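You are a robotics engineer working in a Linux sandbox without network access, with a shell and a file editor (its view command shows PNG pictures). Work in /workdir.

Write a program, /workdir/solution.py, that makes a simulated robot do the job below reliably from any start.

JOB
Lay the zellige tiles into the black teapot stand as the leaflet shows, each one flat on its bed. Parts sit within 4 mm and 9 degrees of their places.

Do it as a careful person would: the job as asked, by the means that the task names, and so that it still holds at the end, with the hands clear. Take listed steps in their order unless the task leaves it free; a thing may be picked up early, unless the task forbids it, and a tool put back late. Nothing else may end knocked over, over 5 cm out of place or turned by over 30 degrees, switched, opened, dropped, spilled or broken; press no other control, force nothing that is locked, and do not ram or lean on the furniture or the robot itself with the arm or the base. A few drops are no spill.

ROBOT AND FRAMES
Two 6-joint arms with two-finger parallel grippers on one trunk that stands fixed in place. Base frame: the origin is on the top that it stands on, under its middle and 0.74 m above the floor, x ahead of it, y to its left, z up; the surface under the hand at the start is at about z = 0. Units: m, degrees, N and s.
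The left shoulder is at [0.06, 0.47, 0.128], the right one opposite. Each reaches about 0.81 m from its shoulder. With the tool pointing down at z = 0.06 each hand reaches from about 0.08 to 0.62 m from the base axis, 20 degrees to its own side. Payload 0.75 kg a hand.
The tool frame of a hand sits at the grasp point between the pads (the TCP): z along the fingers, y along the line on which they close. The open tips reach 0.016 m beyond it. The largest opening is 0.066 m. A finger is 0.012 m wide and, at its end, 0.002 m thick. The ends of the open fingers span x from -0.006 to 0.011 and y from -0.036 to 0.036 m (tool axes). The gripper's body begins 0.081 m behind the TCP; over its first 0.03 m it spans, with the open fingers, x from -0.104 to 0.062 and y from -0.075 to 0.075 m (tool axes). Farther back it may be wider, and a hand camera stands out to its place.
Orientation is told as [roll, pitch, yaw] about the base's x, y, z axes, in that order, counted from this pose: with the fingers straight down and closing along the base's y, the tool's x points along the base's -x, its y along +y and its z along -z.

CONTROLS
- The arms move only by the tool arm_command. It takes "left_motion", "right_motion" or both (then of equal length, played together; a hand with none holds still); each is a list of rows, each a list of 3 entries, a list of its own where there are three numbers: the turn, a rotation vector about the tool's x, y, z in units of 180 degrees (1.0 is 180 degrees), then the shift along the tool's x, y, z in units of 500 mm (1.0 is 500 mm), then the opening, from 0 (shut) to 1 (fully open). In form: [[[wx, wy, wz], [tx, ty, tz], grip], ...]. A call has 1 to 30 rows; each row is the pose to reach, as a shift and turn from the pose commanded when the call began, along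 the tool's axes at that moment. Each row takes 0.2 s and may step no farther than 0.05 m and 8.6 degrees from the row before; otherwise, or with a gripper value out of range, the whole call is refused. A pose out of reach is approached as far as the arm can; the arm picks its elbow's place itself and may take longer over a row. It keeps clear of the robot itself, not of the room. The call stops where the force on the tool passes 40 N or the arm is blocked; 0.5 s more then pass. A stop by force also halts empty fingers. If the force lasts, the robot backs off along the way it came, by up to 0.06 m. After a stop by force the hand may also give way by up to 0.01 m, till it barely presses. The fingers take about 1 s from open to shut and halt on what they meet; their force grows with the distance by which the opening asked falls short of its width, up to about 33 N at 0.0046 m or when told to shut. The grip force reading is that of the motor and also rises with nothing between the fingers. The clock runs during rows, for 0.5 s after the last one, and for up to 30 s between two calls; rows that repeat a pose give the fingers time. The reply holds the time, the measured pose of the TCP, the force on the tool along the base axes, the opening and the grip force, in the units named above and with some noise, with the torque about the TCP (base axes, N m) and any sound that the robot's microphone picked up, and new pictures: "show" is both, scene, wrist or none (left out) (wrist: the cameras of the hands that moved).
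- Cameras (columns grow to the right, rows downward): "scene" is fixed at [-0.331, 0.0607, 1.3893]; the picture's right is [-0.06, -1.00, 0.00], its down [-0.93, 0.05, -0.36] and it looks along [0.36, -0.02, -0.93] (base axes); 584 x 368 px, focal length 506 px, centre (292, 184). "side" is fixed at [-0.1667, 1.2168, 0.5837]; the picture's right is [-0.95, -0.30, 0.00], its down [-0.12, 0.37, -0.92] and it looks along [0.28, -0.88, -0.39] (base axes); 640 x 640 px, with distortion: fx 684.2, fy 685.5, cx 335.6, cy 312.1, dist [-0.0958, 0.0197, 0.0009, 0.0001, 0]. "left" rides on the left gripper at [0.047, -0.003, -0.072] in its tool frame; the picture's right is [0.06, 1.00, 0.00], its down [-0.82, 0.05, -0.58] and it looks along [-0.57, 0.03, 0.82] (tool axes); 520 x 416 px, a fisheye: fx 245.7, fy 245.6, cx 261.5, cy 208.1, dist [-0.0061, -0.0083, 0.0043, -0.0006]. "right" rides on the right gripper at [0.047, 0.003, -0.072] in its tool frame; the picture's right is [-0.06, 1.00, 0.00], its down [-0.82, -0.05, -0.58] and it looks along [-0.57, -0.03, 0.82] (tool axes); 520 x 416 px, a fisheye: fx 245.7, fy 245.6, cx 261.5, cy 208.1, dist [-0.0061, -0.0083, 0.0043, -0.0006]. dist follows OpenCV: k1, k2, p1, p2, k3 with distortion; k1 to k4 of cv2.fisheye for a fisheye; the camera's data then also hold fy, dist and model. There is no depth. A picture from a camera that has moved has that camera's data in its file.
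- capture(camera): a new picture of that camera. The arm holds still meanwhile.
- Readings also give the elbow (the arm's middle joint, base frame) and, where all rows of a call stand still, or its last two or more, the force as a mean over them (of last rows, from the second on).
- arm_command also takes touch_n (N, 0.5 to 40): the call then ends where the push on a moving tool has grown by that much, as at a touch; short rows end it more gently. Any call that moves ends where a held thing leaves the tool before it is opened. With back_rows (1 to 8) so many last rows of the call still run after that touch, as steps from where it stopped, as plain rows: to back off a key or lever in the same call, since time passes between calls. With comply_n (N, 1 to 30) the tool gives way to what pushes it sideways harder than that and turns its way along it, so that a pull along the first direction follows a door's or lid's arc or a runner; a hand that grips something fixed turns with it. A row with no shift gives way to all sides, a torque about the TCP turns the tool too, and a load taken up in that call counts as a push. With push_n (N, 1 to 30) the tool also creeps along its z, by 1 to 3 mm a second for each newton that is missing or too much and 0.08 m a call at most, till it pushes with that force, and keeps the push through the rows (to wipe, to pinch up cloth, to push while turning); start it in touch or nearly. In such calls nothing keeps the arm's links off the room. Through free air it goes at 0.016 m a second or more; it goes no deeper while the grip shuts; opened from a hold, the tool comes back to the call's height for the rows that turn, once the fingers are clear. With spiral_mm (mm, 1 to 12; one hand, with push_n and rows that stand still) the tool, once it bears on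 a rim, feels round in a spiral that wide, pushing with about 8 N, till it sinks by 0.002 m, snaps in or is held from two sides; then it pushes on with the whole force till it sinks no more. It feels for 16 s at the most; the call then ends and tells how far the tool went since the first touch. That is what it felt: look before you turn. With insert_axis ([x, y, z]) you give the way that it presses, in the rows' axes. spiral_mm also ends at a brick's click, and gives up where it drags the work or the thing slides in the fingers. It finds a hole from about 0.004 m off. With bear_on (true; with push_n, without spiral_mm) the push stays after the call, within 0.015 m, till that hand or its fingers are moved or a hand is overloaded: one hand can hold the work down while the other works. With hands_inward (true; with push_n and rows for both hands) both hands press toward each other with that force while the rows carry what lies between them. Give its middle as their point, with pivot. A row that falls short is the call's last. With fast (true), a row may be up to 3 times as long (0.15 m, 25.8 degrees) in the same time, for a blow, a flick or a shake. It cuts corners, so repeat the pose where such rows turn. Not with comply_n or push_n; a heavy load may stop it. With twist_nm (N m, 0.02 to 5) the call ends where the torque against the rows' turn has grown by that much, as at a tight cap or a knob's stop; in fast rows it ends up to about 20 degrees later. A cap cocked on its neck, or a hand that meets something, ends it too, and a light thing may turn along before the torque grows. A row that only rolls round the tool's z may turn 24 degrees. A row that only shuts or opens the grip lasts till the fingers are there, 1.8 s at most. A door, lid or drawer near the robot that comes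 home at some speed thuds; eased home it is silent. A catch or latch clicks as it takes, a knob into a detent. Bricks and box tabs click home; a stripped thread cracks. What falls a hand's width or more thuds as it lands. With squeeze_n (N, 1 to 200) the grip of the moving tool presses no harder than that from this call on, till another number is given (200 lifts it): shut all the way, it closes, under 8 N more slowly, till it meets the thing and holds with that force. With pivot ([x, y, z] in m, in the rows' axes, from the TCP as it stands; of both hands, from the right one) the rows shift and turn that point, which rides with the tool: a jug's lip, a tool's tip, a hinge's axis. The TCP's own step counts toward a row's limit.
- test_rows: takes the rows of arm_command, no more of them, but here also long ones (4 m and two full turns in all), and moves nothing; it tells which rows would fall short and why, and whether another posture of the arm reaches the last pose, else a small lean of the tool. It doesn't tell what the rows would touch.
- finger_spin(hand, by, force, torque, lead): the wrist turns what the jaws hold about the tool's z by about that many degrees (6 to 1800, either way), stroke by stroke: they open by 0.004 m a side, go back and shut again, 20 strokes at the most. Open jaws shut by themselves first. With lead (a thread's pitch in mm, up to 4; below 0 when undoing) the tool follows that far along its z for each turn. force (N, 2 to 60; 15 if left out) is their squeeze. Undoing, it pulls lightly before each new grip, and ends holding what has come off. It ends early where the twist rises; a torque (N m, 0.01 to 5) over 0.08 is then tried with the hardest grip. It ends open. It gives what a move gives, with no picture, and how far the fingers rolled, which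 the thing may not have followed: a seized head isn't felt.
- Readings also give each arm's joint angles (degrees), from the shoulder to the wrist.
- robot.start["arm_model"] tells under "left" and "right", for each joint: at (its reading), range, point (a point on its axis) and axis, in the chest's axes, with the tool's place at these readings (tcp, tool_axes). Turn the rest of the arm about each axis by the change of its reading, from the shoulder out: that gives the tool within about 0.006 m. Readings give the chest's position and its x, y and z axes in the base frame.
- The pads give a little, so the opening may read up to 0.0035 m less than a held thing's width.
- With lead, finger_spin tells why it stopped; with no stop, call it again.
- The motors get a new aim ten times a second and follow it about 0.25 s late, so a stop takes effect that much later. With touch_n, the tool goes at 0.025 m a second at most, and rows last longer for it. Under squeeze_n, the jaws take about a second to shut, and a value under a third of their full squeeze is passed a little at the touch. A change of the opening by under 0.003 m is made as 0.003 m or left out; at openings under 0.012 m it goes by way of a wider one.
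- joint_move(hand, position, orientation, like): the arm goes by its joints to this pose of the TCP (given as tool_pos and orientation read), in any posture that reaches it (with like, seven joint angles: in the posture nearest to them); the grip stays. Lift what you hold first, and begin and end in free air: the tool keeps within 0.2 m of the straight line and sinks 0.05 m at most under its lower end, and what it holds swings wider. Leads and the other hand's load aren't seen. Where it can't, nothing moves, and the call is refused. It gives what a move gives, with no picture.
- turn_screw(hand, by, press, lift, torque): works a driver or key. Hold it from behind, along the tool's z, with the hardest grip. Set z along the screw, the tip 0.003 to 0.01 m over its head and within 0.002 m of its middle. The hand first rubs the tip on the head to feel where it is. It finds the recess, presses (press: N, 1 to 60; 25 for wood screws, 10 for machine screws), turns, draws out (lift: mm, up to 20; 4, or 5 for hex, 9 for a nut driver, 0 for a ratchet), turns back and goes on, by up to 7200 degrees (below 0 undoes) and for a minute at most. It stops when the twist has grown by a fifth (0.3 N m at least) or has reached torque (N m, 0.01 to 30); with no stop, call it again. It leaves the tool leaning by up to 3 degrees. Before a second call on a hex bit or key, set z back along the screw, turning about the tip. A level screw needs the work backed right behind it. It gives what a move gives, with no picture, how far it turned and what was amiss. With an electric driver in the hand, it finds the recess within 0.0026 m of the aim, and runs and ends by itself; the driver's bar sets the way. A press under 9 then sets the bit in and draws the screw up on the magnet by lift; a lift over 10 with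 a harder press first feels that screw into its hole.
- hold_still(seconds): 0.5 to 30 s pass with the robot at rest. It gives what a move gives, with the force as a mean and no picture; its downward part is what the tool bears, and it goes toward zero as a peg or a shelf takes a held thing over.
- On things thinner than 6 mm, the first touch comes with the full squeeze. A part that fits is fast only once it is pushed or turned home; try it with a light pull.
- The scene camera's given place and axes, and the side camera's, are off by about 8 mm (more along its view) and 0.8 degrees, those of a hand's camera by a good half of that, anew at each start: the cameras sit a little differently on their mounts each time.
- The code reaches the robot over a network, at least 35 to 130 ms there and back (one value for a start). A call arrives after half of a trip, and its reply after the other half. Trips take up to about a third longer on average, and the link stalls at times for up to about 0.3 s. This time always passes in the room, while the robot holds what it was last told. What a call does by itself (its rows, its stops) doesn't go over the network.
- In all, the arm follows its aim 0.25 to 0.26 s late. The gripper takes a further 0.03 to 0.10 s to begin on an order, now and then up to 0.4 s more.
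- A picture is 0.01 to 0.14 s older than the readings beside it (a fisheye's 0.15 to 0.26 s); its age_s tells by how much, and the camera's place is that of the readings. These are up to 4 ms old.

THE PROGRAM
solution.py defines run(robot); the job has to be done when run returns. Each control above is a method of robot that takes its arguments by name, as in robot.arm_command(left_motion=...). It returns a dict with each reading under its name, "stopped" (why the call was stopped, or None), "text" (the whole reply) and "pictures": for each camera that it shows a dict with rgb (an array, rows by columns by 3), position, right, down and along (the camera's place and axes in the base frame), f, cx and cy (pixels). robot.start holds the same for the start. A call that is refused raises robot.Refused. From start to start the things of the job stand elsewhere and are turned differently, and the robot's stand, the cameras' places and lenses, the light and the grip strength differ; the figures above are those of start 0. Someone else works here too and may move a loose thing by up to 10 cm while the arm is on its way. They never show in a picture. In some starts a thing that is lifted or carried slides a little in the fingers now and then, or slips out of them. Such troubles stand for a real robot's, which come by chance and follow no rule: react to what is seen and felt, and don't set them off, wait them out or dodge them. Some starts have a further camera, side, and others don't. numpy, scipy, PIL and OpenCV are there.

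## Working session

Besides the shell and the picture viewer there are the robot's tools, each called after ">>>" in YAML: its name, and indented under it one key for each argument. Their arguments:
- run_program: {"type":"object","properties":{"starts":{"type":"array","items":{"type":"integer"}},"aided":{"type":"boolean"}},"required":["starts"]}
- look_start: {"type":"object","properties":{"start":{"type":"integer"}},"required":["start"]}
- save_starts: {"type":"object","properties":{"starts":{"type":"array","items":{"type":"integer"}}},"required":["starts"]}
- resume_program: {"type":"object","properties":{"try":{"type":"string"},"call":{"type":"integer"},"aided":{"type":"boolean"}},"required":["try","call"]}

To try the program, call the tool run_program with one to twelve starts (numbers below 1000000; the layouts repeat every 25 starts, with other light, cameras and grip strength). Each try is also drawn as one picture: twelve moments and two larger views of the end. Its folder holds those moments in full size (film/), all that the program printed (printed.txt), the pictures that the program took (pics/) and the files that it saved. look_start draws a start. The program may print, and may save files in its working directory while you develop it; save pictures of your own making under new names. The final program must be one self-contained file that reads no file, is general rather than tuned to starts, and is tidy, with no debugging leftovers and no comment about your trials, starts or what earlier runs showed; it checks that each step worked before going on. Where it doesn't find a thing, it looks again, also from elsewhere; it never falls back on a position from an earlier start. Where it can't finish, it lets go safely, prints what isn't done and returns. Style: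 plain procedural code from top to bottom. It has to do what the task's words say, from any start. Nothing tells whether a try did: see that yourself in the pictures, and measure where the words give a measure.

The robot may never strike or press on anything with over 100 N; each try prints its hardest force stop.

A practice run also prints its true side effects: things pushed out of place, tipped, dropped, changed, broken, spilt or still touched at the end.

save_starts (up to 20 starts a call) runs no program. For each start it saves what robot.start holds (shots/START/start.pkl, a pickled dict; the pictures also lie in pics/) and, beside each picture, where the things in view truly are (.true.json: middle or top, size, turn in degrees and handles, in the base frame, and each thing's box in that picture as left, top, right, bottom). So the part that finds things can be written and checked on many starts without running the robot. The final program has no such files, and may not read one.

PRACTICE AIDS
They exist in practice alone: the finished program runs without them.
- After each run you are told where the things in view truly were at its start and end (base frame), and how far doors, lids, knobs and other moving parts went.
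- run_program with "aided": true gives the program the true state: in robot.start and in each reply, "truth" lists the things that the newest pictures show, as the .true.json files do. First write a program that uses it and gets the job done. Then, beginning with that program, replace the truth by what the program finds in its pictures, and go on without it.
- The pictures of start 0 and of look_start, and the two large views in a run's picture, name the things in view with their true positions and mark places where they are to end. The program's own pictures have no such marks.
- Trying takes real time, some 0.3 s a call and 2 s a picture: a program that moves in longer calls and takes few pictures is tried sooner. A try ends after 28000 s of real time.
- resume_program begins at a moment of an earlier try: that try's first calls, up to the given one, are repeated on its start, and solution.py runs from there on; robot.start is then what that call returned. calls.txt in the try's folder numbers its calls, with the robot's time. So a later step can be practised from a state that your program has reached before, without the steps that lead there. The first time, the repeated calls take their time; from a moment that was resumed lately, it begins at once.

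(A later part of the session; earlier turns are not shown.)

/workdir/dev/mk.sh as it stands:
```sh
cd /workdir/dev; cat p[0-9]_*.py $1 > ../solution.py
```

```bash
cd /workdir/dev; sh mk.sh hook.py; cat hook.py; cat worst.py; ls /workdir/runs/039_start323
```

```text
# ======== dev hooks
import pickle,time,traceback,io,builtins
np.set_printoptions(precision=1,suppress=True,linewidth=200)
G=SimpleNamespace(log=[],pics=[],world=None,n=0,calls=0,truth=None,sb=[])
def LOG(*a): G.log.append(' '.join(str(x) for x in a))
def print(*a): LOG('PRINT call',G.calls,*a); G.sb.append(' '.join(map(str,a)))
def tw(T): return twist_of(T)*[1000,1000,1000,1/DEG,1/DEG,1/DEG]
def _wrap(name,post=None,pre=None):
    f=globals()[name]
    def g(*a,**k):
        if pre: pre(*a,**k)
        o=f(*a,**k)
        if post: post(o,*a,**k)
        return o
    globals()[name]=g
def _look(v,arm):
    p=dict(arm.reply['pictures'][arm.name]); p['rgb']=cv2.imencode('.png',np.asarray(p['rgb'],np.uint8))[1]
    w=G.world; v.idx=len(G.pics); v.pose0=v.pose; G.truth=arm.reply.get('truth')
    G.pics.append(dict(pic=p,tool=tool_pose(arm),mount=arm.mount,opening=arm.opening,arm=arm.name,truth=arm.reply.get('truth'),time=arm.reply['time'],fits=[],call=G.calls,
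        laid=dict(w.laid) if w else {},stand=w.stand if w else None,leaflet=w.leaflet if w else None,load=(arm.load.kind,arm.load.pose) if arm.load else None))
    LOG(f'  pic {v.idx} call {G.calls} t={arm.reply["time"]:.0f} {arm.name} tips',tips_of(tool_pose(arm))*1000,'open',round(arm.opening*1000,1))
_wrap('look',_look)
class Spy:
    def __init__(s,r): s.r=r; s.start=r.start; s.Refused=r.Refused
    def __getattr__(s,n):
        def f(**k):
            o=getattr(s.r,n)(**k); G.calls+=1
            if o.get('stopped'): LOG('  STOP call',G.calls,o['stopped'],'|',{k:v for k,v in o.items() if 'tool_pos' in k or 'grip_w' in k})
            for key,v in o.items():
                if any(x in key for x in ('sound','heard','microphone','short','reach')) and (n!='test_rows' or 'short' in key): LOG('  NOTE call',G.calls,key,str(v)[:140])
            return o
        return f
_wrap('fit_offsets',lambda o,w,s:LOG('   offsets',o,len(s),'shift',np.abs([tips_of(forward(a,q+a.offsets))-tips_of(forward(a,q)) for a,q,_,_ in s]).max(0)*1000))
_wrap('overview',lambda o,w:LOG('   overview',o[1][:2,3]*1000))
def _su(o,w): G.world=w; LOG('setup',[a.offsets/DEG for a in w.arms],tw(w.stand),tw(w.leaflet))
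_wrap('set_up',_su)
_fp=fit_pose
def fit_pose(views,edges_at,pose,*a,**k):
    o=_fp(views,edges_at,pose,*a,**k); G.last=o
    for view in views:
        if G.world is not None and hasattr(view,'idx'):
            e=moved_edges(view.pose0@inv(view.pose)@o.pose,edges_at(o.pose,apply(inv(o.pose),view.pose[:3,3])))[:,:3].astype(np.float32)
            F=G.pics[view.idx]['fits']; F.append(((o.pose,o.share,o.count),e))
    return o
_wrap('survey',lambda o,w,*a:LOG('survey',{k:sum(t.kind==k for t in w.loose) for k in OUTLINE}))
_wrap('plan',lambda j,w,k:LOG('PLAN',k,None if j is None else f'{j.arm.name} cost {j.cost:.1f} {j.tile.pose[:3,3]*1000} yaw {yaw_of(j.tile.pose)/DEG:.0f} w {j.width*1000:.0f} pitch {180-tilt_of(j.upright)/DEG:.0f} lean {np.linalg.norm(turn_of(inv(j.upright)@j.in_tile))/DEG:.0f} direct {j.direct} room {room_from_robot(j.tile.pose@j.in_tile,min(j.width+.015,.066))*1000:.0f}'))
_wrap('take',lambda o,w,j:LOG(' take',o,tw(j.arm.load.pose@j.upright) if o else '',round(j.arm.opening*1000,1)))
def _h0(v,arm): G.h=arm.load.pose
def _h1(o,v,arm):
    f=[x for x in G.pics[v.idx]['fits'] if np.allclose(x[0][0],tool_pose(arm)@arm.load.pose)][0]; n=len(G.pics[v.idx]['fits']); G.pics[v.idx]['fits']=[f]
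    LOG('   held d',tw(frame(-FINGERTIPS)@arm.load.pose@inv(G.h)@frame(FINGERTIPS)),f'{f[0][1]:.2f} n{n}','tile',(tool_pose(arm)@arm.load.pose)[:3,3]*1000)
_wrap('see_held',_h1,_h0)
_wrap('see_stand',lambda o,w,v,e,s:LOG('   stand d',tw(inv(e)@o),round(G.last.share,2),round(G.last.count)))
_wrap('look_at_stand',lambda o,w,*a:LOG('   look_at_stand',tw(w.stand),round(G.last.share,2),round(G.last.count)))
_wrap('best_stopover',lambda o,*a:LOG(' stopover',None if o is None else (tips_of(o)*1000,round(slant_of(o)/DEG),round(tilt_of(o@a[1].load.pose)/DEG))))
_wrap('recover',None,lambda w,a:LOG('RECOVER',a.name,'opening',a.opening))
_wrap('drag',None,lambda w,k,p,e,t=None:LOG('PRESS','home' if t else 'out',(e-p[:2,3])*1000))
_wrap('inspect',lambda o,w:LOG('INSPECTED',len(w.laid),truth_errors(G.truth) if G.truth else ''))
_st=settle
def settle(arm,goal,across,up,*a):
    c=G.calls; o=_st(arm,goal,across,up,*a); LOG('    settle z',round(tips_of(goal)[2]*1000,1),is_near(tool_pose(arm),goal,1.7*across,1.7*up),G.calls-c,o*[1000,1000,1000,1/DEG,1/DEG,1/DEG],'F',arm.reply[arm.name+'_force']); return o
def truth_errors(tr,only=None):
    st=[t for t in tr if 'stand' in t['name']]
    if not st: return
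    S=flat(*st[0]['centre'][:2],0,yaw_of(G.world.stand)+wrap(st[0]['yaw']*DEG-yaw_of(G.world.stand),EIGHTH)); out=[]
    for t in tr:
        if 'tile' not in t['name']: continue
        P=inv(S)@flat(*t['centre'],t['yaw']*DEG)
        if np.hypot(*P[:2,3])>0.12: continue
        k={'star':'star','peta':'blue','diam':'white'}[t['name'][:4]]
        sl=min(SLOTS[k]+(SLOTS['green'] if k=='blue' else []),key=lambda s:gap(slot_pose(s),P)); E=inv(slot_pose(sl))@P
        if only is None or only==sl: out.append(f"{t['name'][0]}({E[0,3]*1000:.1f},{E[1,3]*1000:.1f},{wrap(yaw_of(E),SYMMETRY[k])/DEG:.0f}d,z{t['centre'][2]*1000:.0f},t{t['tilt']})")
    return ' '.join(out)
_wrap('error_in_slot',lambda o,w,vs,kind,slot,*a,**k:LOG(' SEATED',len(vs),is_seated(kind,o),kind,round(slot[1]/DEG),tw(inv(slot_pose(slot))@G.last.pose),f'{G.last.share:.2f} {G.last.count:.0f}',truth_errors(G.truth,slot) if G.truth else ''))
_wrap('search',None,lambda w,k:LOG('SEARCH',k,w.handled_at.get(k)))
_wrap('rescue',lambda o,*a:LOG(' rescue ->',o),lambda w,k,s,*a:LOG(' rescue',k,np.array(s)*1000))
def near_truth(c):
    T=[t for g in G.pics[-6:] for t in (g['truth'] or []) if 'tile' in t['name']]
    if not T: return ''
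    st=[t for g in G.pics[-6:] for t in g['truth'] if 'stand' in t['name']]
    off=np.r_[np.array(st[-1]['centre'][:2])-G.world.stand[:2,3],0] if st else 0
    t=min(T[::-1],key=lambda t:np.linalg.norm(t['centre']-off-c)); return f"truth {t['name'][:4]} err {(c+off-t['centre'])*1000} tilt {t['tilt']}"
def _fs(o,w,ev,kind,place):
    c=apply(o.pose,(0,0,-THICK/2)); LOG('   stray',kind,c*1000,f'r {gap(frame(c),G.world.stand)*1000:.0f} tilt {tilt_of(o.pose)/DEG:.0f} score {o.score*1e6:.0f} share {o.share:.2f}',near_truth(c) if o.share>.3 else '')
    w=G.world; G.pics[-1].setdefault('strays',[]).append(dict(kind=kind,pose=o.pose,share=o.share,n=len(ev),place=place,loose=[(t.kind,t.pose) for t in w.loose]))
_wrap('fit_stray',_fs)
_wrap('plan_fetch',lambda j,w,s:(LOG('FETCH',None if j is None else f'{j.arm.name} cost {j.cost:.1f} w {j.width*1000:.0f} open {j.opening*1000:.0f} tool {slant_of(j.goal)/DEG:.0f} slant {slant_of(j.in_tile)/DEG:.0f} at {tips_of(j.in_tile)*1000}'),G.pics[-1].update(fetch=(s.kind,s.pose))))
_wrap('put_down',None,lambda w,a:LOG(' put_down opening',round(a.opening*1000,1)))
_pl=play
def play(arm,aims,**k):
    try: return _pl(arm,aims,**k)
    except Setback: LOG('  PLAYFAIL q-aim',(arm.q-aims[-1])/DEG,'q',arm.q/DEG,len(aims),arm.reply['text'][:100].replace('\n',' ')); raise
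_run=run
def run(robot):
    t0=time.process_time()
    try: _run(Spy(robot))
    except BaseException: LOG(traceback.format_exc()); builtins.print(traceback.format_exc()[-400:])
    finally:
        open('log.txt','w').write('\n'.join(G.log)+'\n'); pickle.dump(G.pics,open('pics.pkl','wb'))
        builtins.print('laid',len(G.world.laid) if G.world else None,'cpu',round(time.process_time()-t0),'setbacks',len(G.sb))
import glob,re,sys,numpy as np
for d in sorted(sum((glob.glob('/workdir/runs/'+p) for p in sys.argv[1:]),[])):
    L=open(d+'/log.txt').read().split('\n')
    ins=[l for l in L if l.startswith('INSPECTED')]
    out=[]
    for l in ins:
        e=np.array([[float(x) for x in m] for m in re.findall(r'\((\S+?),(\S+?),(\S+?)d,z(\d+),t(\d+)\)',l)])
        out.append(f'{l.split()[1]}: {np.hypot(e[:,0],e[:,1]).max():.1f}mm {np.abs(e[:,2]).max():.0f}d z{e[:,3].max():.0f} t{e[:,4].max():.0f}' if len(e) else l)
    print(d[14:],out,[re.sub(r'PRINT call |Setback: the ','',l)[:70] for l in L if l.startswith('PRINT') and 'All tiles are laid and' not in l],[l[:30] for l in L if l.startswith(('PRESS','FETCH'))])
calls.txt
film
film.png
log.txt
nud.pkl
pics
pics.pkl
printed.txt
solution.py
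```

```bash
cd /workdir/dev; cat p[0-9]_*.py | sed -n 1,620p
```

```text
"""Lays the zellige tiles into the teapot stand in the leaflet's order: star, blue, green, white."""
import contextlib
import itertools
from types import SimpleNamespace

import cv2
import numpy as np
from scipy.ndimage import distance_transform_edt, map_coordinates
from scipy.optimize import least_squares
from scipy.spatial.transform import Rotation

DEG = np.pi / 180
MM = 0.001
EIGHTH = 45 * DEG


# ---------------------------------------------------------------- poses

def frame(position=(0, 0, 0), turn=(0, 0, 0)):
    T = np.eye(4)
    T[:3, :3] = Rotation.from_rotvec(turn).as_matrix()
    T[:3, 3] = position
    return T


def flat(x, y, z, yaw):
    return frame((x, y, z), (0, 0, yaw))


def inv(T):
    return np.linalg.inv(T)


def apply(T, points):
    return np.asarray(points, float) @ T[:3, :3].T + T[:3, 3]


def turn_of(T):
    return Rotation.from_matrix(T[:3, :3]).as_rotvec()


def twist_of(T):
    return np.r_[T[:3, 3], turn_of(T)]


def yaw_of(T):
    return np.arctan2(T[1, 0], T[0, 0])


def tilt_of(T):
    return np.arccos(np.clip(T[2, 2], -1, 1))


def wrap(angle, period=2 * np.pi):
    return (angle + period / 2) % period - period / 2


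def polar(radius, angle):
    return np.stack([radius * np.cos(angle), radius * np.sin(angle)], -1)


def at_height(points, z):
    points = np.asarray(points, float)
    return np.concatenate([points, np.full(points.shape[:-1] + (1,), z)], -1)


def shifted(T, x=0.0, y=0.0, z=0.0):
    return frame((x, y, z)) @ T


def level(T, z):
    return flat(*T[:2, 3], z, yaw_of(T))


def gap(A, B):
    """Horizontal distance between two poses."""
    return np.hypot(*(A[:2, 3] - B[:2, 3]))


# ---------------------------------------------------------------- the stand, the tiles and the fingers

STAND_RADIUS, RING_Z, RIM_Z, BED_Z = 104 * MM, 24.2 * MM, 26 * MM, 17.7 * MM
THICK, GLAZE = 16 * MM, 6 * MM
TOP_Z = BED_Z + THICK
LEAFLET_WIDTH, LEAFLET_HEIGHT, LEAFLET_LEAN = 0.42, 0.297, 30 * DEG


def star_outline(tip):
    return polar(np.tile([tip, tip * 0.76537], 8), np.arange(16) * EIGHTH / 2)


def petal_outline(length, width):
    a, b = length / 2, width / 2
    return np.array([(a, 0), (a - b, b), (0.41421 * b - a, b), (-a, 0), (0.41421 * b - a, -b), (a - b, -b)])


def diamond_outline(length):
    return np.array([(1, 0), (0, 0.41421), (-1, 0), (0, -0.41421)]) * length / 2


RECESS = polar(np.tile([88.5, 61.05, 71.65, 61.05], 8) * MM, np.arange(32) * EIGHTH / 4)
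OUTLINE = {"star": star_outline(29.85 * MM), "blue": petal_outline(44.45 * MM, 21.9 * MM),
           "green": petal_outline(44.45 * MM, 21.9 * MM), "white": diamond_outline(51.4 * MM)}
SYMMETRY = {"star": EIGHTH, "blue": 2 * np.pi, "green": 2 * np.pi, "white": np.pi}
# Slots by kind, in the order of laying and in the stand's frame: distance from the middle and direction.
SLOTS = {"star": [(0.0, 0.0)],
         "blue": [(47.3 * MM, (0.5 + k) * EIGHTH) for k in (0, 2, 4, 6)],
         "green": [(47.3 * MM, (0.5 + k) * EIGHTH) for k in (1, 3, 5, 7)],
         "white": [(58.5 * MM, k * EIGHTH) for k in range(8)]}
# Mixes of red, green, blue and glare in which a thing stands out from whatever may lie beside it.
CONTRAST = {"star": (0.3, 0.7, -1.0, 1.5), "blue": (-0.7, -0.3, 1.0, 0.8), "green": (-0.8, 1.0, -0.2, 0.8),
            "white": (0.0, 0.4, 0.6, 0.0), "bed": (0.35, 0.35, 0.3, 0.0), "rim": (-0.8, -0.2, 0.0, 0.0)}
# The same for a glaze against the clay below it. Brightness will not do for white, as it also falls toward a shaded side.
SEAM_CONTRAST = {**CONTRAST, "white": (-0.85, 0.0, 1.0, 0.0)}


def slot_pose(slot, outward=0.0, bottom=BED_Z):
    return flat(*polar(slot[0] + outward, slot[1]), bottom + THICK, slot[1])


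def outline_at(kind, pose):
    return apply(pose, at_height(OUTLINE[kind], 0))[:, :2]


def corners_of(kind):
    return np.concatenate([at_height(OUTLINE[kind], z) for z in (0, -THICK)])


# Corners of the finger on the tool's +y side, with y counted from half the opening.
FINGERTIPS = np.array([3.35, 0, 15.9]) * MM
TIP_FRONT, TIP_REAR = np.array([8.2, 0, 15.9]) * MM, np.array([-1.5, 0, 15.9]) * MM
TIP_OUTER, BACK_OUTER = np.array([8.2, 2.06, 15.9]) * MM, np.array([14.35, 14.93, -14.4]) * MM
ROOT_REAR, KNUCKLE = np.array([-23.35, 6.03, -44.4]) * MM, np.array([24.0, 0.0, -36.0]) * MM


def finger_points(opening):
    """Points along the edges of both fingers, in the tool's frame."""
    outer = np.array([TIP_OUTER, BACK_OUTER])
    edges = [(TIP_FRONT, KNUCKLE), (TIP_REAR, ROOT_REAR), outer, outer * (-1, 1, 1) + (2 * FINGERTIPS[0], 0, 0)]
    shares = np.linspace(0, 1, 8)[:, None] ** 2
    points = np.concatenate([a + shares * (b - a) for a, b in edges] + [[FINGERTIPS]]) + (0, opening / 2, 0)
    return np.concatenate([points, points * (1, -1, 1)])


# ---------------------------------------------------------------- cameras and outline fitting

def given_pose(picture):
    u, _, v = np.linalg.svd(np.array([picture["right"], picture["down"], picture["along"]], float).T)
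    T = frame(picture["position"])
    T[:3, :3] = u @ v
    return T


def make_view(picture, pose):
    """A picture with its lens, the best known pose of its camera, and the pixels that show the table."""
    rgb = cv2.GaussianBlur(np.asarray(picture["rgb"], np.float32), (0, 0), 0.6)
    view = SimpleNamespace(rgb=rgb, pose=pose, fisheye=picture.get("model") == "fisheye", dist=picture.get("dist"),
                           focal=np.array([picture["f"], picture.get("fy", picture["f"])]),
                           centre=np.array([picture["cx"], picture["cy"]]), clear=np.zeros(rgb.shape[:2], np.uint8))
    view.channels = [*np.moveaxis(rgb, -1, 0), np.maximum(rgb.min(-1) - 175, 0)]
    view.clear[2:-2, 2:-2] = 1
    if view.fisheye:
        rows, cols = np.indices(view.clear.shape)
        view.clear[np.hypot(cols - view.centre[0], rows - view.centre[1]) > 1.05 * view.focal[0]] = 0
    return view


def project(view, points):
    c = (np.asarray(points, float) - view.pose[:3, 3]) @ view.pose[:3, :3]
    r = np.hypot(c[..., 0], c[..., 1]) + 1e-12
    if view.fisheye:
        angle = np.arctan2(r, c[..., 2])
        scale = angle * np.polyval(np.r_[view.dist[::-1], 1], angle ** 2) / r
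    else:
        scale = 1 / np.maximum(c[..., 2], 1e-6)
    return view.centre + view.focal * c[..., :2] * scale[..., None]


def is_clear(view, pixels):
    at = np.clip(np.round(pixels), 0, np.array(view.clear.shape[::-1]) - 1).astype(int)
    return view.clear[at[..., 1], at[..., 0]] > 0


def cover(view, corners, margin):
    """Marks the pixels that a polygon in space takes up as not clear."""
    border = np.concatenate([np.linspace(a, b, 12) for a, b in zip(corners, np.roll(corners, -1, 0))])
    pixels = np.round(project(view, border)).astype(np.int32)
    cv2.fillPoly(view.clear, [pixels], 0)
    cv2.polylines(view.clear, [pixels], True, 0, 2 * margin + 1)


def cover_fingers(view, tool, opening):
    far = np.array([0, 0.2, 0])
    for corners in ([TIP_FRONT, TIP_OUTER, 1.6 * BACK_OUTER - 0.6 * TIP_OUTER, ROOT_REAR, TIP_REAR],
                    [KNUCKLE, KNUCKLE + far, ROOT_REAR + far, ROOT_REAR],
                    [ROOT_REAR, ROOT_REAR + far, (-0.1, 0.2, -0.1), (-0.03, 0.003, -0.1)]):
        for side in (1, -1):
            cover(view, apply(tool, (np.array(corners) + (0, opening / 2, 0)) * (1, side, 1)), 2)


def covered_by_tile(view, kind, pose):
    """A copy of the view without the pixels of a tile."""
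    view = SimpleNamespace(**{**vars(view), "clear": view.clear.copy()})
    top, bottom = (apply(pose, at_height(OUTLINE[kind], z)) for z in (0, -THICK))
    cover(view, top, 3)
    for i in range(len(top)):
        cover(view, np.array([top[i - 1], top[i], bottom[i], bottom[i - 1]]), 3)
    return view


def along_outline(outline, step, margin):
    """Points on the sides of a counter-clockwise outline, with the outward normals."""
    points, normals = [], []
    for a, b in zip(outline, np.roll(outline, -1, 0)):
        length = np.linalg.norm(b - a)
        way = (b - a) / length
        s = np.linspace(margin, length - margin, max(2, round((length - 2 * margin) / step) + 1))
        points.append(a + s[:, None] * way)
        normals.append(np.tile([way[1], -way[0], 0.0], (len(s), 1)))
    return np.concatenate(points), np.concatenate(normals)


def edge_set(points, normals, mix, weight=1.0):
    """One row for each edge point: place, direction of the edge, way out of the thing, weight, colour mix."""
    return np.c_[points, np.cross((0, 0, 1), normals), normals, np.tile([weight, *mix], (len(points), 1))]


def moved_edges(T, edges):
    return np.c_[apply(T, edges[:, :3]), edges[:, 3:6] @ T[:3, :3].T, edges[:, 6:9] @ T[:3, :3].T, edges[:, 9:]]


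def find_edges(view, edges, reach):
    """Seeks each edge across its line in the picture; gives the pixel, the normal there and a weight."""
    pixels = project(view, edges[:, :3])
    way = project(view, edges[:, :3] + 1e-4 * edges[:, 3:6]) - pixels
    way /= np.linalg.norm(way, axis=1, keepdims=True)
    normal = np.c_[way[:, 1], -way[:, 0]]
    normal *= np.sign(np.sum((project(view, edges[:, :3] + 1e-4 * edges[:, 6:9]) - pixels) * normal, 1))[:, None]
    steps = np.arange(-np.ceil(2 * reach) - 3, np.ceil(2 * reach) + 4) / 2
    spots = pixels[:, None, None] + normal[:, None, None] * steps[:, None] + way[:, None, None] * np.arange(-1, 2)[:, None, None]
    profile = sum(share[:, None] * map_coordinates(channel, (spots[..., 1], spots[..., 0]), order=1).mean(1)
                  for share, channel in zip(edges[:, 10:].T, view.channels))
    fall, steps = profile[:, :-4] - profile[:, 4:], steps[2:-2]
    best = 1 + np.argmax(fall[:, 1:-1] * (1 - 0.4 * (steps[1:-1] / reach) ** 2), 1)
    rows = np.arange(len(best))
    for _ in range(2):
        best = np.clip(best + np.argmax([fall[rows, best + k] for k in (-1, 0, 1)], 0) - 1, 1, len(steps) - 2)
    a, b, c = (fall[rows, best + k] for k in (-1, 0, 1))
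    offset = steps[best] + 0.25 * np.clip((a - c) / np.minimum(a - 2 * b + c, -1e-9), -1, 1)
    found = pixels + normal * offset[:, None]
    usable = is_clear(view, pixels)
    strength = np.clip((b - 4) / 10, 0, 1) * (b >= a) * (b >= c) * is_clear(view, found)
    return found, normal, strength * usable, usable


def edge_misses(view, pose, points, found, normal):
    """By how many pixels the points miss their edges, and how that changes with the pose."""
    pixels = project(view, apply(pose, points))
    slope = np.stack([np.sum((project(view, apply(pose, points + 1e-5 * e)) - pixels) * normal, 1) / 1e-5 for e in np.eye(3)], 1)
    return np.c_[np.sum((found - pixels) * normal, 1), slope, np.cross(points, slope)]


def fit_pose(views, edges_at, pose, spread, reaches, prior=None):
    """Moves a rigid thing until its edges lie on those in the pictures.

    edges_at(pose, eye) gives the edges to be seen from a point, both in the thing's frame; spread is how far the pose may
    be off the prior along and about its own axes. Also tells which share of the edges in view match, and how many points.
    """
    prior, pull = pose if prior is None else prior, 1 / np.square(spread)
    for reach in reaches:
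        matches, weights, strengths = [], [], []
        for view in views:
            edges = edges_at(pose, apply(inv(pose), view.pose[:3, 3]))
            if len(edges) >= 6:
                found, normal, strength, usable = find_edges(view, moved_edges(pose, edges), reach)
                matches.append((view, edges[:, :3], found, normal))
                weights, strengths = np.r_[weights, edges[:, 9] * usable], np.r_[strengths, strength]
        if not np.any(weights):
            return SimpleNamespace(pose=pose, share=0, count=0)
        for scale in np.geomspace(max(reach / 2, 0.5), max(reach / 6, 0.3), 4):
            table = np.concatenate([edge_misses(view, pose, *match) for view, *match in matches])
            miss, J = table[:, 0], table[:, 1:]
            weight = weights * strengths / (1 + (miss / scale) ** 2) ** 2 / (2 * scale) ** 2
            gradient = J.T @ (weight * miss) + pull * twist_of(inv(pose) @ prior)
            step = np.linalg.solve(J.T @ (J * weight[:, None]) + np.diag(pull), gradient)
            pose = pose @ frame(step[:3], step[3:])
    matched = (strengths > 0.2) / (1 + (miss / 0.75) ** 4)
    return SimpleNamespace(pose=pose, share=np.average(matched, weights=weights), count=matched.sum())


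def best_fit(fits):
    return max(fits, key=lambda fit: fit.count)


def band_width(points, normals, eye, height):
    """How many pixels wide an upright face looks in a hand's camera; below zero where it is turned away."""
    return 246 * height * np.sum((eye - points) * normals, 1) / np.sum((eye - points) ** 2, 1)


def tile_edges(kind, eye):
    """The border of a tile's glaze as seen from the eye. A tile's frame sits in the middle of its top."""
    points, normals = along_outline(OUTLINE[kind], 1.2 * MM, 1.5 * MM)
    top, seam = at_height(points, 0), at_height(points, -GLAZE)
    band = band_width(top, normals, eye, GLAZE)
    return np.concatenate([edge_set(top[band < 0.3], normals[band < 0.3], CONTRAST[kind]),
                           edge_set(seam[band > 2], normals[band > 2], SEAM_CONTRAST[kind], 0.3)])


def height_map(laid):
    """Heights over the stand, in its frame, at 0.5 mm a cell."""
    heights = np.zeros((480, 480), np.float32)
    shapes = [(polar(STAND_RADIUS, np.arange(90) * 4 * DEG), RIM_Z), (RECESS, BED_Z)]
    shapes += [(outline_at(kind, pose), pose[2, 3]) for kind, pose in laid]
    for outline, z in shapes:
        cv2.fillPoly(heights, [np.round((outline * 2000 + 240) * 8).astype(np.int32)], float(z), shift=3)
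    return heights


def height_at(heights, points):
    cell = np.clip(np.round(points[..., :2] * 2000 + 240), 0, 479).astype(int)
    return heights[cell[..., 1], cell[..., 0]]


def in_sight(heights, points, eye):
    climb = np.arange(1.5, 19, 0.75)[:, None] * MM
    path = points + (eye - points) * (climb / (eye[2] - points[:, 2]))[..., None]
    return np.all(height_at(heights, path) < path[..., 2], 0)


def ring_edges(eye):
    ring = at_height(polar(1.0, np.arange(240) * 1.5 * DEG), 0)
    ring = ring[ring @ eye < STAND_RADIUS]
    return edge_set(ring * STAND_RADIUS + (0, 0, RING_Z), ring, CONTRAST["rim"])


def stand_edges(laid, heights, eye):
    """The edges of the stand and of the tiles in it as seen from the eye, in the stand's frame."""
    outer = ring_edges(eye)
    points, normals = along_outline(RECESS, 1.5 * MM, 2 * MM)
    top, foot = at_height(points, RIM_Z), at_height(points, BED_Z)
    wall = band_width(top, -normals, eye, RIM_Z - BED_Z)
    beside = np.where(wall[:, None] > 0, foot, top) - 2 * MM * normals
    behind = beside + (beside - eye) * ((beside[:, 2] - BED_Z) / (eye[2] - beside[:, 2]))[:, None]
    bare = (height_at(heights, behind - 3 * MM * normals) < BED_Z + MM) & in_sight(heights, behind, eye)
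    lit = (wall > 2.5) & in_sight(heights, top - 0.5 * MM * normals - (0, 0, 2 * MM), eye)
    sets = [outer[in_sight(heights, outer[:, :3] + (0, 0, RIM_Z - RING_Z), eye)],
            edge_set(top[bare & (wall < 0)], normals[bare & (wall < 0)], CONTRAST["bed"]),
            edge_set(foot[bare & (wall > 0)], normals[bare & (wall > 0)], CONTRAST["bed"], 0.3),
            edge_set(top[lit], -normals[lit], CONTRAST["bed"])]
    for kind, pose in laid:
        edges = moved_edges(pose, tile_edges(kind, apply(inv(pose), eye)))
        edges[:, 9] *= 0.3
        sets.append(edges[in_sight(heights, edges[:, :3] + 0.7 * MM * edges[:, 6:9], eye)])
    return np.concatenate(sets)


def finger_edges(opening):
    sets = []
    for a, b, span, count, out in ((TIP_OUTER, BACK_OUTER, (0.03, 0.75), 24, (1, 0.3, 0.5)),
                                   (TIP_FRONT, TIP_REAR, (0.15, 0.85), 8, (0, -1, 0)),
                                   (TIP_REAR, ROOT_REAR, (0.03, 0.9), 30, (0, -1, 0))):
        points = a + np.linspace(*span, count)[:, None] * (b - a) + (0, opening / 2, 0)
        for side in (1, -1):
            rest = np.r_[(b - a) / np.linalg.norm(b - a) * (1, side, 1), np.multiply(out, (1, side, 1)), 1, CONTRAST["rim"]]
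            sets.append(np.c_[points * (1, side, 1), np.tile(rest, (count, 1))])
    return np.concatenate(sets)


def find_mount(picture, nominal, opening):
    """Where the hand's camera truly sits, from the outline of the open fingers, and how well that matched."""
    view = make_view(picture, np.eye(4))
    edges = finger_edges(opening)
    shifts = np.array(list(itertools.product(np.arange(-15, 16), np.arange(-10, 11), np.arange(-14, 15, 2)))) * MM
    view.pose = nominal
    red = cv2.GaussianBlur(np.log(view.rgb[..., 0] + 8), (0, 0), 1.2)
    inner, outer = (project(view, (edges[::2, :3] + d * edges[::2, 6:9])[None] + shifts[:, None]) for d in (-0.7 * MM, 0.7 * MM))
    inner, outer = (map_coordinates(red, (p[..., 1], p[..., 0]), order=1) for p in (inner, outer))
    start = frame(shifts[np.argmax(np.clip(outer - inner, -0.8, 0.8).mean(1))])
    tool = fit_pose([view], lambda *_: edges, start, [5 * MM] * 3 + [0.35 * DEG] * 3, (4, 3, 2, 1.5), np.eye(4))
    return inv(tool.pose) @ nominal, tool.share


def top_view(view, centre, half, cell, z):
    """The picture as a map of a level plane: colours, which cells are seen, and the cells' places."""
    x, y = (c + np.arange(-h, h + cell / 2, cell) for c, h in zip(centre, half))
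    places = np.stack(np.meshgrid(x, y), -1)
    pixels = project(view, at_height(places, z)).astype(np.float32)
    return cv2.remap(view.rgb, pixels[..., 0], pixels[..., 1], cv2.INTER_LINEAR), is_clear(view, pixels), places


def seek_stand(view, centre, half):
    """The stand's rough place within a window, as a grey ring with wood round it."""
    cell = 2 * MM
    rgb, seen, places = top_view(view, centre, np.add(half, 0.13), cell, RIM_Z)
    warmth = (rgb[..., 0] - rgb[..., 2]) / (rgb[..., 0] + rgb[..., 2] + 10)
    is_wood = np.clip((warmth / np.percentile(warmth[seen], 75) - 0.68) * 5, -1, 1) * seen
    radius = np.linalg.norm(np.stack(np.meshgrid(*[np.arange(-62, 63) * cell] * 2), -1), axis=-1)
    ring = 1.0 * ((radius > STAND_RADIUS) & (radius < 0.124)) - ((radius < STAND_RADIUS) & (radius > 0.08))
    score = cv2.filter2D(is_wood.astype(np.float32), -1, ring / np.abs(ring).sum(), borderType=cv2.BORDER_CONSTANT)
    return frame((*places[np.unravel_index(np.argmax(score), score.shape)], 0))


def fit_stand(view, laid, pose, spread, reaches):
    heights = height_map(laid)
    return fit_pose([view], lambda _, eye: stand_edges(laid, heights, eye), pose, spread, reaches)


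def lock_on_stand(view, rough, laid):
    """The stand's pose from a rough place, at whichever turn matches best."""
    spread = [15 * MM] * 3 + [4 * DEG] * 3
    pose = fit_pose([view], lambda _, eye: ring_edges(eye), rough, spread, (20, 14, 9, 6)).pose
    for turns in (np.arange(-4, 5) * 5 * DEG, np.arange(8 if len(laid) > 1 else 1) * EIGHTH):
        fit = best_fit(fit_stand(view, laid, pose @ flat(0, 0, 0, turn), spread, (9, 6, 4, 2.5, 1.5)) for turn in turns)
        pose = fit.pose
    return fit


def leaflet_points(across, up):
    """Points on the leaflet, which leans back, counted from the middle of its lower edge."""
    across, up = np.broadcast_arrays(across, up)
    return np.stack([up * np.sin(LEAFLET_LEAN), across, up * np.cos(LEAFLET_LEAN)], -1)


def seek_leaflet(view):
    """The leaflet's pose, as the one with white paper inside its border and wood outside."""
    warmth = (view.rgb[..., 0] - view.rgb[..., 2]) / (view.rgb[..., 0] + view.rgb[..., 2] + 10)
    table, seen, _ = top_view(view, (0.3, 0), (0.25, 0.45), 5 * MM, 0)
    wood = np.median(table[seen], 0)
    is_paper = np.clip(3 - 5 * warmth * (wood[0] + wood[2] + 10) / (wood[0] - wood[2]), 0, 1) * (view.rgb[..., 2] > 1.1 * wood[2])
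    half = LEAFLET_WIDTH / 2
    across, up = np.linspace(-0.96, 0.96, 30) * half, np.linspace(0.03, 0.9, 15) * LEAFLET_HEIGHT
    inner, outer = (np.concatenate([leaflet_points(across, d), leaflet_points(half - d, up), leaflet_points(d - half, up)])
                    for d in (6 * MM, -10 * MM))
    best = (-np.inf, None)
    shifts = at_height(list(itertools.product(np.arange(0.42, 0.66, 0.005), np.arange(-0.3, 0.3, 0.005))), 0)
    for yaw in np.arange(-24, 25, 2) * DEG:
        pixels = (project(view, apply(flat(0, 0, 0, yaw), points) + shifts[:, None]) for points in (inner, outer))
        inside, outside = (map_coordinates(is_paper, (p[..., 1], p[..., 0]), order=0, cval=np.nan) for p in pixels)
        score = np.nansum(inside - outside, 1)
        if score.max() > best[0]:
            best = (score.max(), flat(*shifts[np.argmax(score)], yaw))
    return best[1]


# ---------------------------------------------------------------- the arms

SHOULDERS = {"left": np.array([0.06, 0.47, 0.128]), "right": np.array([0.06, -0.47, 0.128])}
UPPER_ARM, FOREARM, HAND, ELBOW_SET = 0.306, 0.300, 0.1997, 11.2 * DEG
LOWEST, HIGHEST = np.array([[-165, -60, 23, -60, 10, -168], [165, 77, 160, 60, 121, 168]]) * DEG
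LEAST_LAG, MOST_LAG = np.array([[-0.4, -0.1, -0.1, -0.1, -0.25, -0.5], [0.4, 2.4, 1.5, 0.1, 0.25, 0.5]]) * DEG
FULL_OPENING = 0.066
DOWN = np.diag([-1.0, 1.0, -1.0, 1.0])
FLANGE = np.array([[0.0, 0, 1], [0, 1, 0], [-1, 0, 0]])


class Setback(Exception):
    """A step did not work out as planned."""


class NoWay(Setback):
    """A hand has not set out, for it has no clear way."""


def spin(axis, angle):
    R, i, j = np.eye(3), (axis + 1) % 3, (axis + 2) % 3
    R[i, i] = R[j, j] = np.cos(angle)
    R[j, i], R[i, j] = np.sin(angle), -np.sin(angle)
    return R


def forward(arm, q):
    """The tool's pose for the angles of waist, shoulder, elbow, forearm, wrist and tool."""
    upper = spin(2, q[0]) @ spin(1, q[1])
    fore = upper @ spin(1, q[2] - np.pi / 2)
    hand = fore @ spin(0, q[3]) @ spin(1, q[4]) @ spin(0, q[5])
    T = np.eye(4)
    T[:3, :3] = hand @ FLANGE
    T[:3, 3] = arm.shoulder + UPPER_ARM * upper[:, 2] + FOREARM * fore[:, 0] + HAND * hand[:, 0]
    return T


def inverse(arm, T):
    wrist = T[:3, 3] - HAND * T[:3, 2] - arm.shoulder
    waist = np.arctan2(wrist[1], wrist[0])
    elbow = np.arccos(np.clip((wrist @ wrist - UPPER_ARM ** 2 - FOREARM ** 2) / (2 * UPPER_ARM * FOREARM), -1, 1))
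    bend = np.arctan2(FOREARM * np.sin(elbow), UPPER_ARM + FOREARM * np.cos(elbow))
    shoulder = np.arctan2(np.hypot(*wrist[:2]), wrist[2]) - bend
    M = (spin(2, waist) @ spin(1, shoulder + elbow - np.pi / 2)).T @ T[:3, :3] @ FLANGE.T
    return np.array([waist, shoulder, elbow, np.arctan2(M[1, 0], -M[2, 0]), np.arccos(np.clip(M[0, 0], -1, 1)),
                     np.arctan2(M[0, 1], M[0, 2])])


def tool_pose(arm):
    """Where the tool truly is: the motors' angles are off by offsets that have to be found."""
    return forward(arm, arm.q + arm.offsets)


def joints_for(arm, T):
    return inverse(arm, T) - arm.offsets


def in_range(arm, T):
    """Whether the joints reach a pose with the wrist well ahead of the waist's axis."""
    q = joints_for(arm, T)
    return np.all((q > LOWEST) & (q < HIGHEST)) and UPPER_ARM * np.sin(q[1]) + FOREARM * np.sin(q[1] + q[2]) > 55 * MM


def tips_of(T):
    return apply(T, FINGERTIPS)


def pointing_down(x, y, z, yaw, pitch=0.0, lean=0.0):
    """The tool's pose with the fingertips at a point; a pitch tips the hand about the line on which they close."""
    return flat(x, y, z, yaw) @ frame(turn=(lean, 0, 0)) @ frame(turn=(0, pitch, 0)) @ DOWN @ frame(-FINGERTIPS)


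def take_readings(arm, reply):
    turn = Rotation.from_euler("xyz", reply[arm.name + "_orientation"], degrees=True).as_rotvec()
    arm.q = inverse(arm, frame(reply[arm.name + "_tool_pos"], turn) @ DOWN)
    arm.opening, arm.reply = reply[arm.name + "_grip_width"], reply


def make_arm(robot, name):
    """An arm's state. A joint trails its aim by one lag while it rises and by another while it falls."""
    arm = SimpleNamespace(robot=robot, name=name, shoulder=SHOULDERS[name], side=np.sign(SHOULDERS[name][1]), offsets=np.zeros(6),
                          grip=1.0, load=None, lag_rising=np.array([-0.25, 0.5, 0.3, -0.05, -0.15, -0.3]) * DEG,
                          lag_falling=np.array([0.25, 1.5, 0.9, 0.05, 0.15, 0.3]) * DEG)
    take_readings(arm, robot.start)
    arm.aim, arm.mount = arm.q, inv(tool_pose(arm)) @ given_pose(robot.start["pictures"][name])
    return arm


def jump(arm, q):
    """Goes to these angles by the joints; from then on the commanded pose is known."""
    T = forward(arm, q)
    like = np.insert(q + (0, -ELBOW_SET, ELBOW_SET, 0, 0, 0), 2, 0) * (-arm.side, 1, 1, 1, -arm.side, 1, -arm.side)
    orientation = Rotation.from_matrix((T @ DOWN)[:3, :3]).as_euler("xyz", degrees=True)
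    take_readings(arm, arm.robot.joint_move(hand=arm.name, position=T[:3, 3].tolist(), orientation=orientation.tolist(),
                                            like=(like / DEG).tolist()))
    arm.aim = q


def as_rows(arm, aims):
    rows, last = [], np.zeros(3)
    for q in aims:
        step = inv(forward(arm, arm.aim)) @ forward(arm, q)
        turn = turn_of(step) / np.pi
        last = min(turn, turn - 2 * turn / max(np.linalg.norm(turn), 0.5), key=lambda option: np.linalg.norm(option - last))
        rows.append([last.tolist(), (step[:3, 3] / 0.5).tolist(), float(arm.grip)])
    return {arm.name + "_motion": rows}


def falls_short(reply):
    return any("fall short" in key or "out of reach" in key for key in reply)


def play(arm, aims, **options):
    """Plays joint aims as rows, and learns the lags from where the joints come to rest."""
    before = arm.q
    for first in range(0, len(aims), 30):
        part = aims[first:first + 30]
        take_readings(arm, arm.robot.arm_command(**as_rows(arm, part), **options))
        arm.aim = part[-1]
        if arm.reply["stopped"] or falls_short(arm.reply) or np.abs(arm.q - arm.aim).max() > 6 * DEG:
            arm.aim = arm.q - (arm.lag_rising + arm.lag_falling) / 2
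            raise Setback(f"the {arm.name} arm did not get there: {arm.reply['stopped'] or 'out of reach'}")
    lag = np.clip(arm.q - arm.aim, LEAST_LAG, MOST_LAG)
    arm.lag_rising += 0.25 * (arm.q - before > 0.15 * DEG) * (lag - arm.lag_rising)
    arm.lag_falling += 0.25 * (before - arm.q > 0.15 * DEG) * (lag - arm.lag_falling)


def set_opening(arm, width):
    arm.grip = np.clip(width / FULL_OPENING, 0, 1)
    play(arm, [arm.aim] * 3)


def look(arm):
    play(arm, [arm.aim], show="wrist")
    view = make_view(arm.reply["pictures"][arm.name], tool_pose(arm) @ arm.mount)
    cover_fingers(view, tool_pose(arm), arm.opening)
    return view


def aim_for(arm, q):
    """The aim that brings the joints to these angles in spite of their friction, but never pushes hard."""
    allowance = np.array([0.4, 0.2, 0.3, 0.8, 0.8, 1.2]) * DEG
    way, lag = q - arm.q, np.clip(arm.q - arm.aim, LEAST_LAG - allowance, MOST_LAG + allowance)
    return q - np.select([way > 1e-4, way < -1e-4], [np.minimum(lag, arm.lag_rising), np.maximum(lag, arm.lag_falling)], lag)


def is_allowed(arm, aims):
    """Asks the robot whether it would follow these aims."""
    picks = np.unique(np.linspace(0, len(aims) - 1, 30).round().astype(int))
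    return not falls_short(arm.robot.test_rows(**as_rows(arm, [aims[i] for i in picks])))


def can_reach(arm, poses):
    return is_allowed(arm, [aim_for(arm, joints_for(arm, T)) for T in poses])


def rows_between(arm, a, b, step):
    A, B = forward(arm, a), forward(arm, b)
    swing = max(np.linalg.norm(B[:3, 3] - A[:3, 3]), 0.55 * np.abs(b - a)[:3].max()) / step
    turn = np.linalg.norm([abs(b - a)[[0, 3, 5]].sum(), (b - a)[[1, 2, 4]].sum()]) / (8 * DEG)
    return list(np.linspace(a, b, 1 + max(1, int(np.ceil(max(swing, turn)))))[1:])


def pose_error(T, goal):
    """How far the fingertips have to shift and the tool has to turn, in the base's axes."""
    return np.r_[tips_of(goal) - tips_of(T), turn_of(goal @ inv(T))]


def fine_joints(arm, goal):
    """Angles for a short way. Joints stick and then jump, so each stays put unless moving it pays."""
    here = tool_pose(arm)
    scale = np.array([0.3 * MM, 0.3 * MM, 0.8 * MM, 0.7 * DEG, 0.7 * DEG, 0.4 * DEG])
    J = np.stack([pose_error(here, forward(arm, arm.q + arm.offsets + 1e-5 * e)) / 1e-5 / scale for e in np.eye(6)], 1)
    error = pose_error(here, goal) / scale
    options = []
    for used in itertools.product((0, 1), repeat=6):
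```

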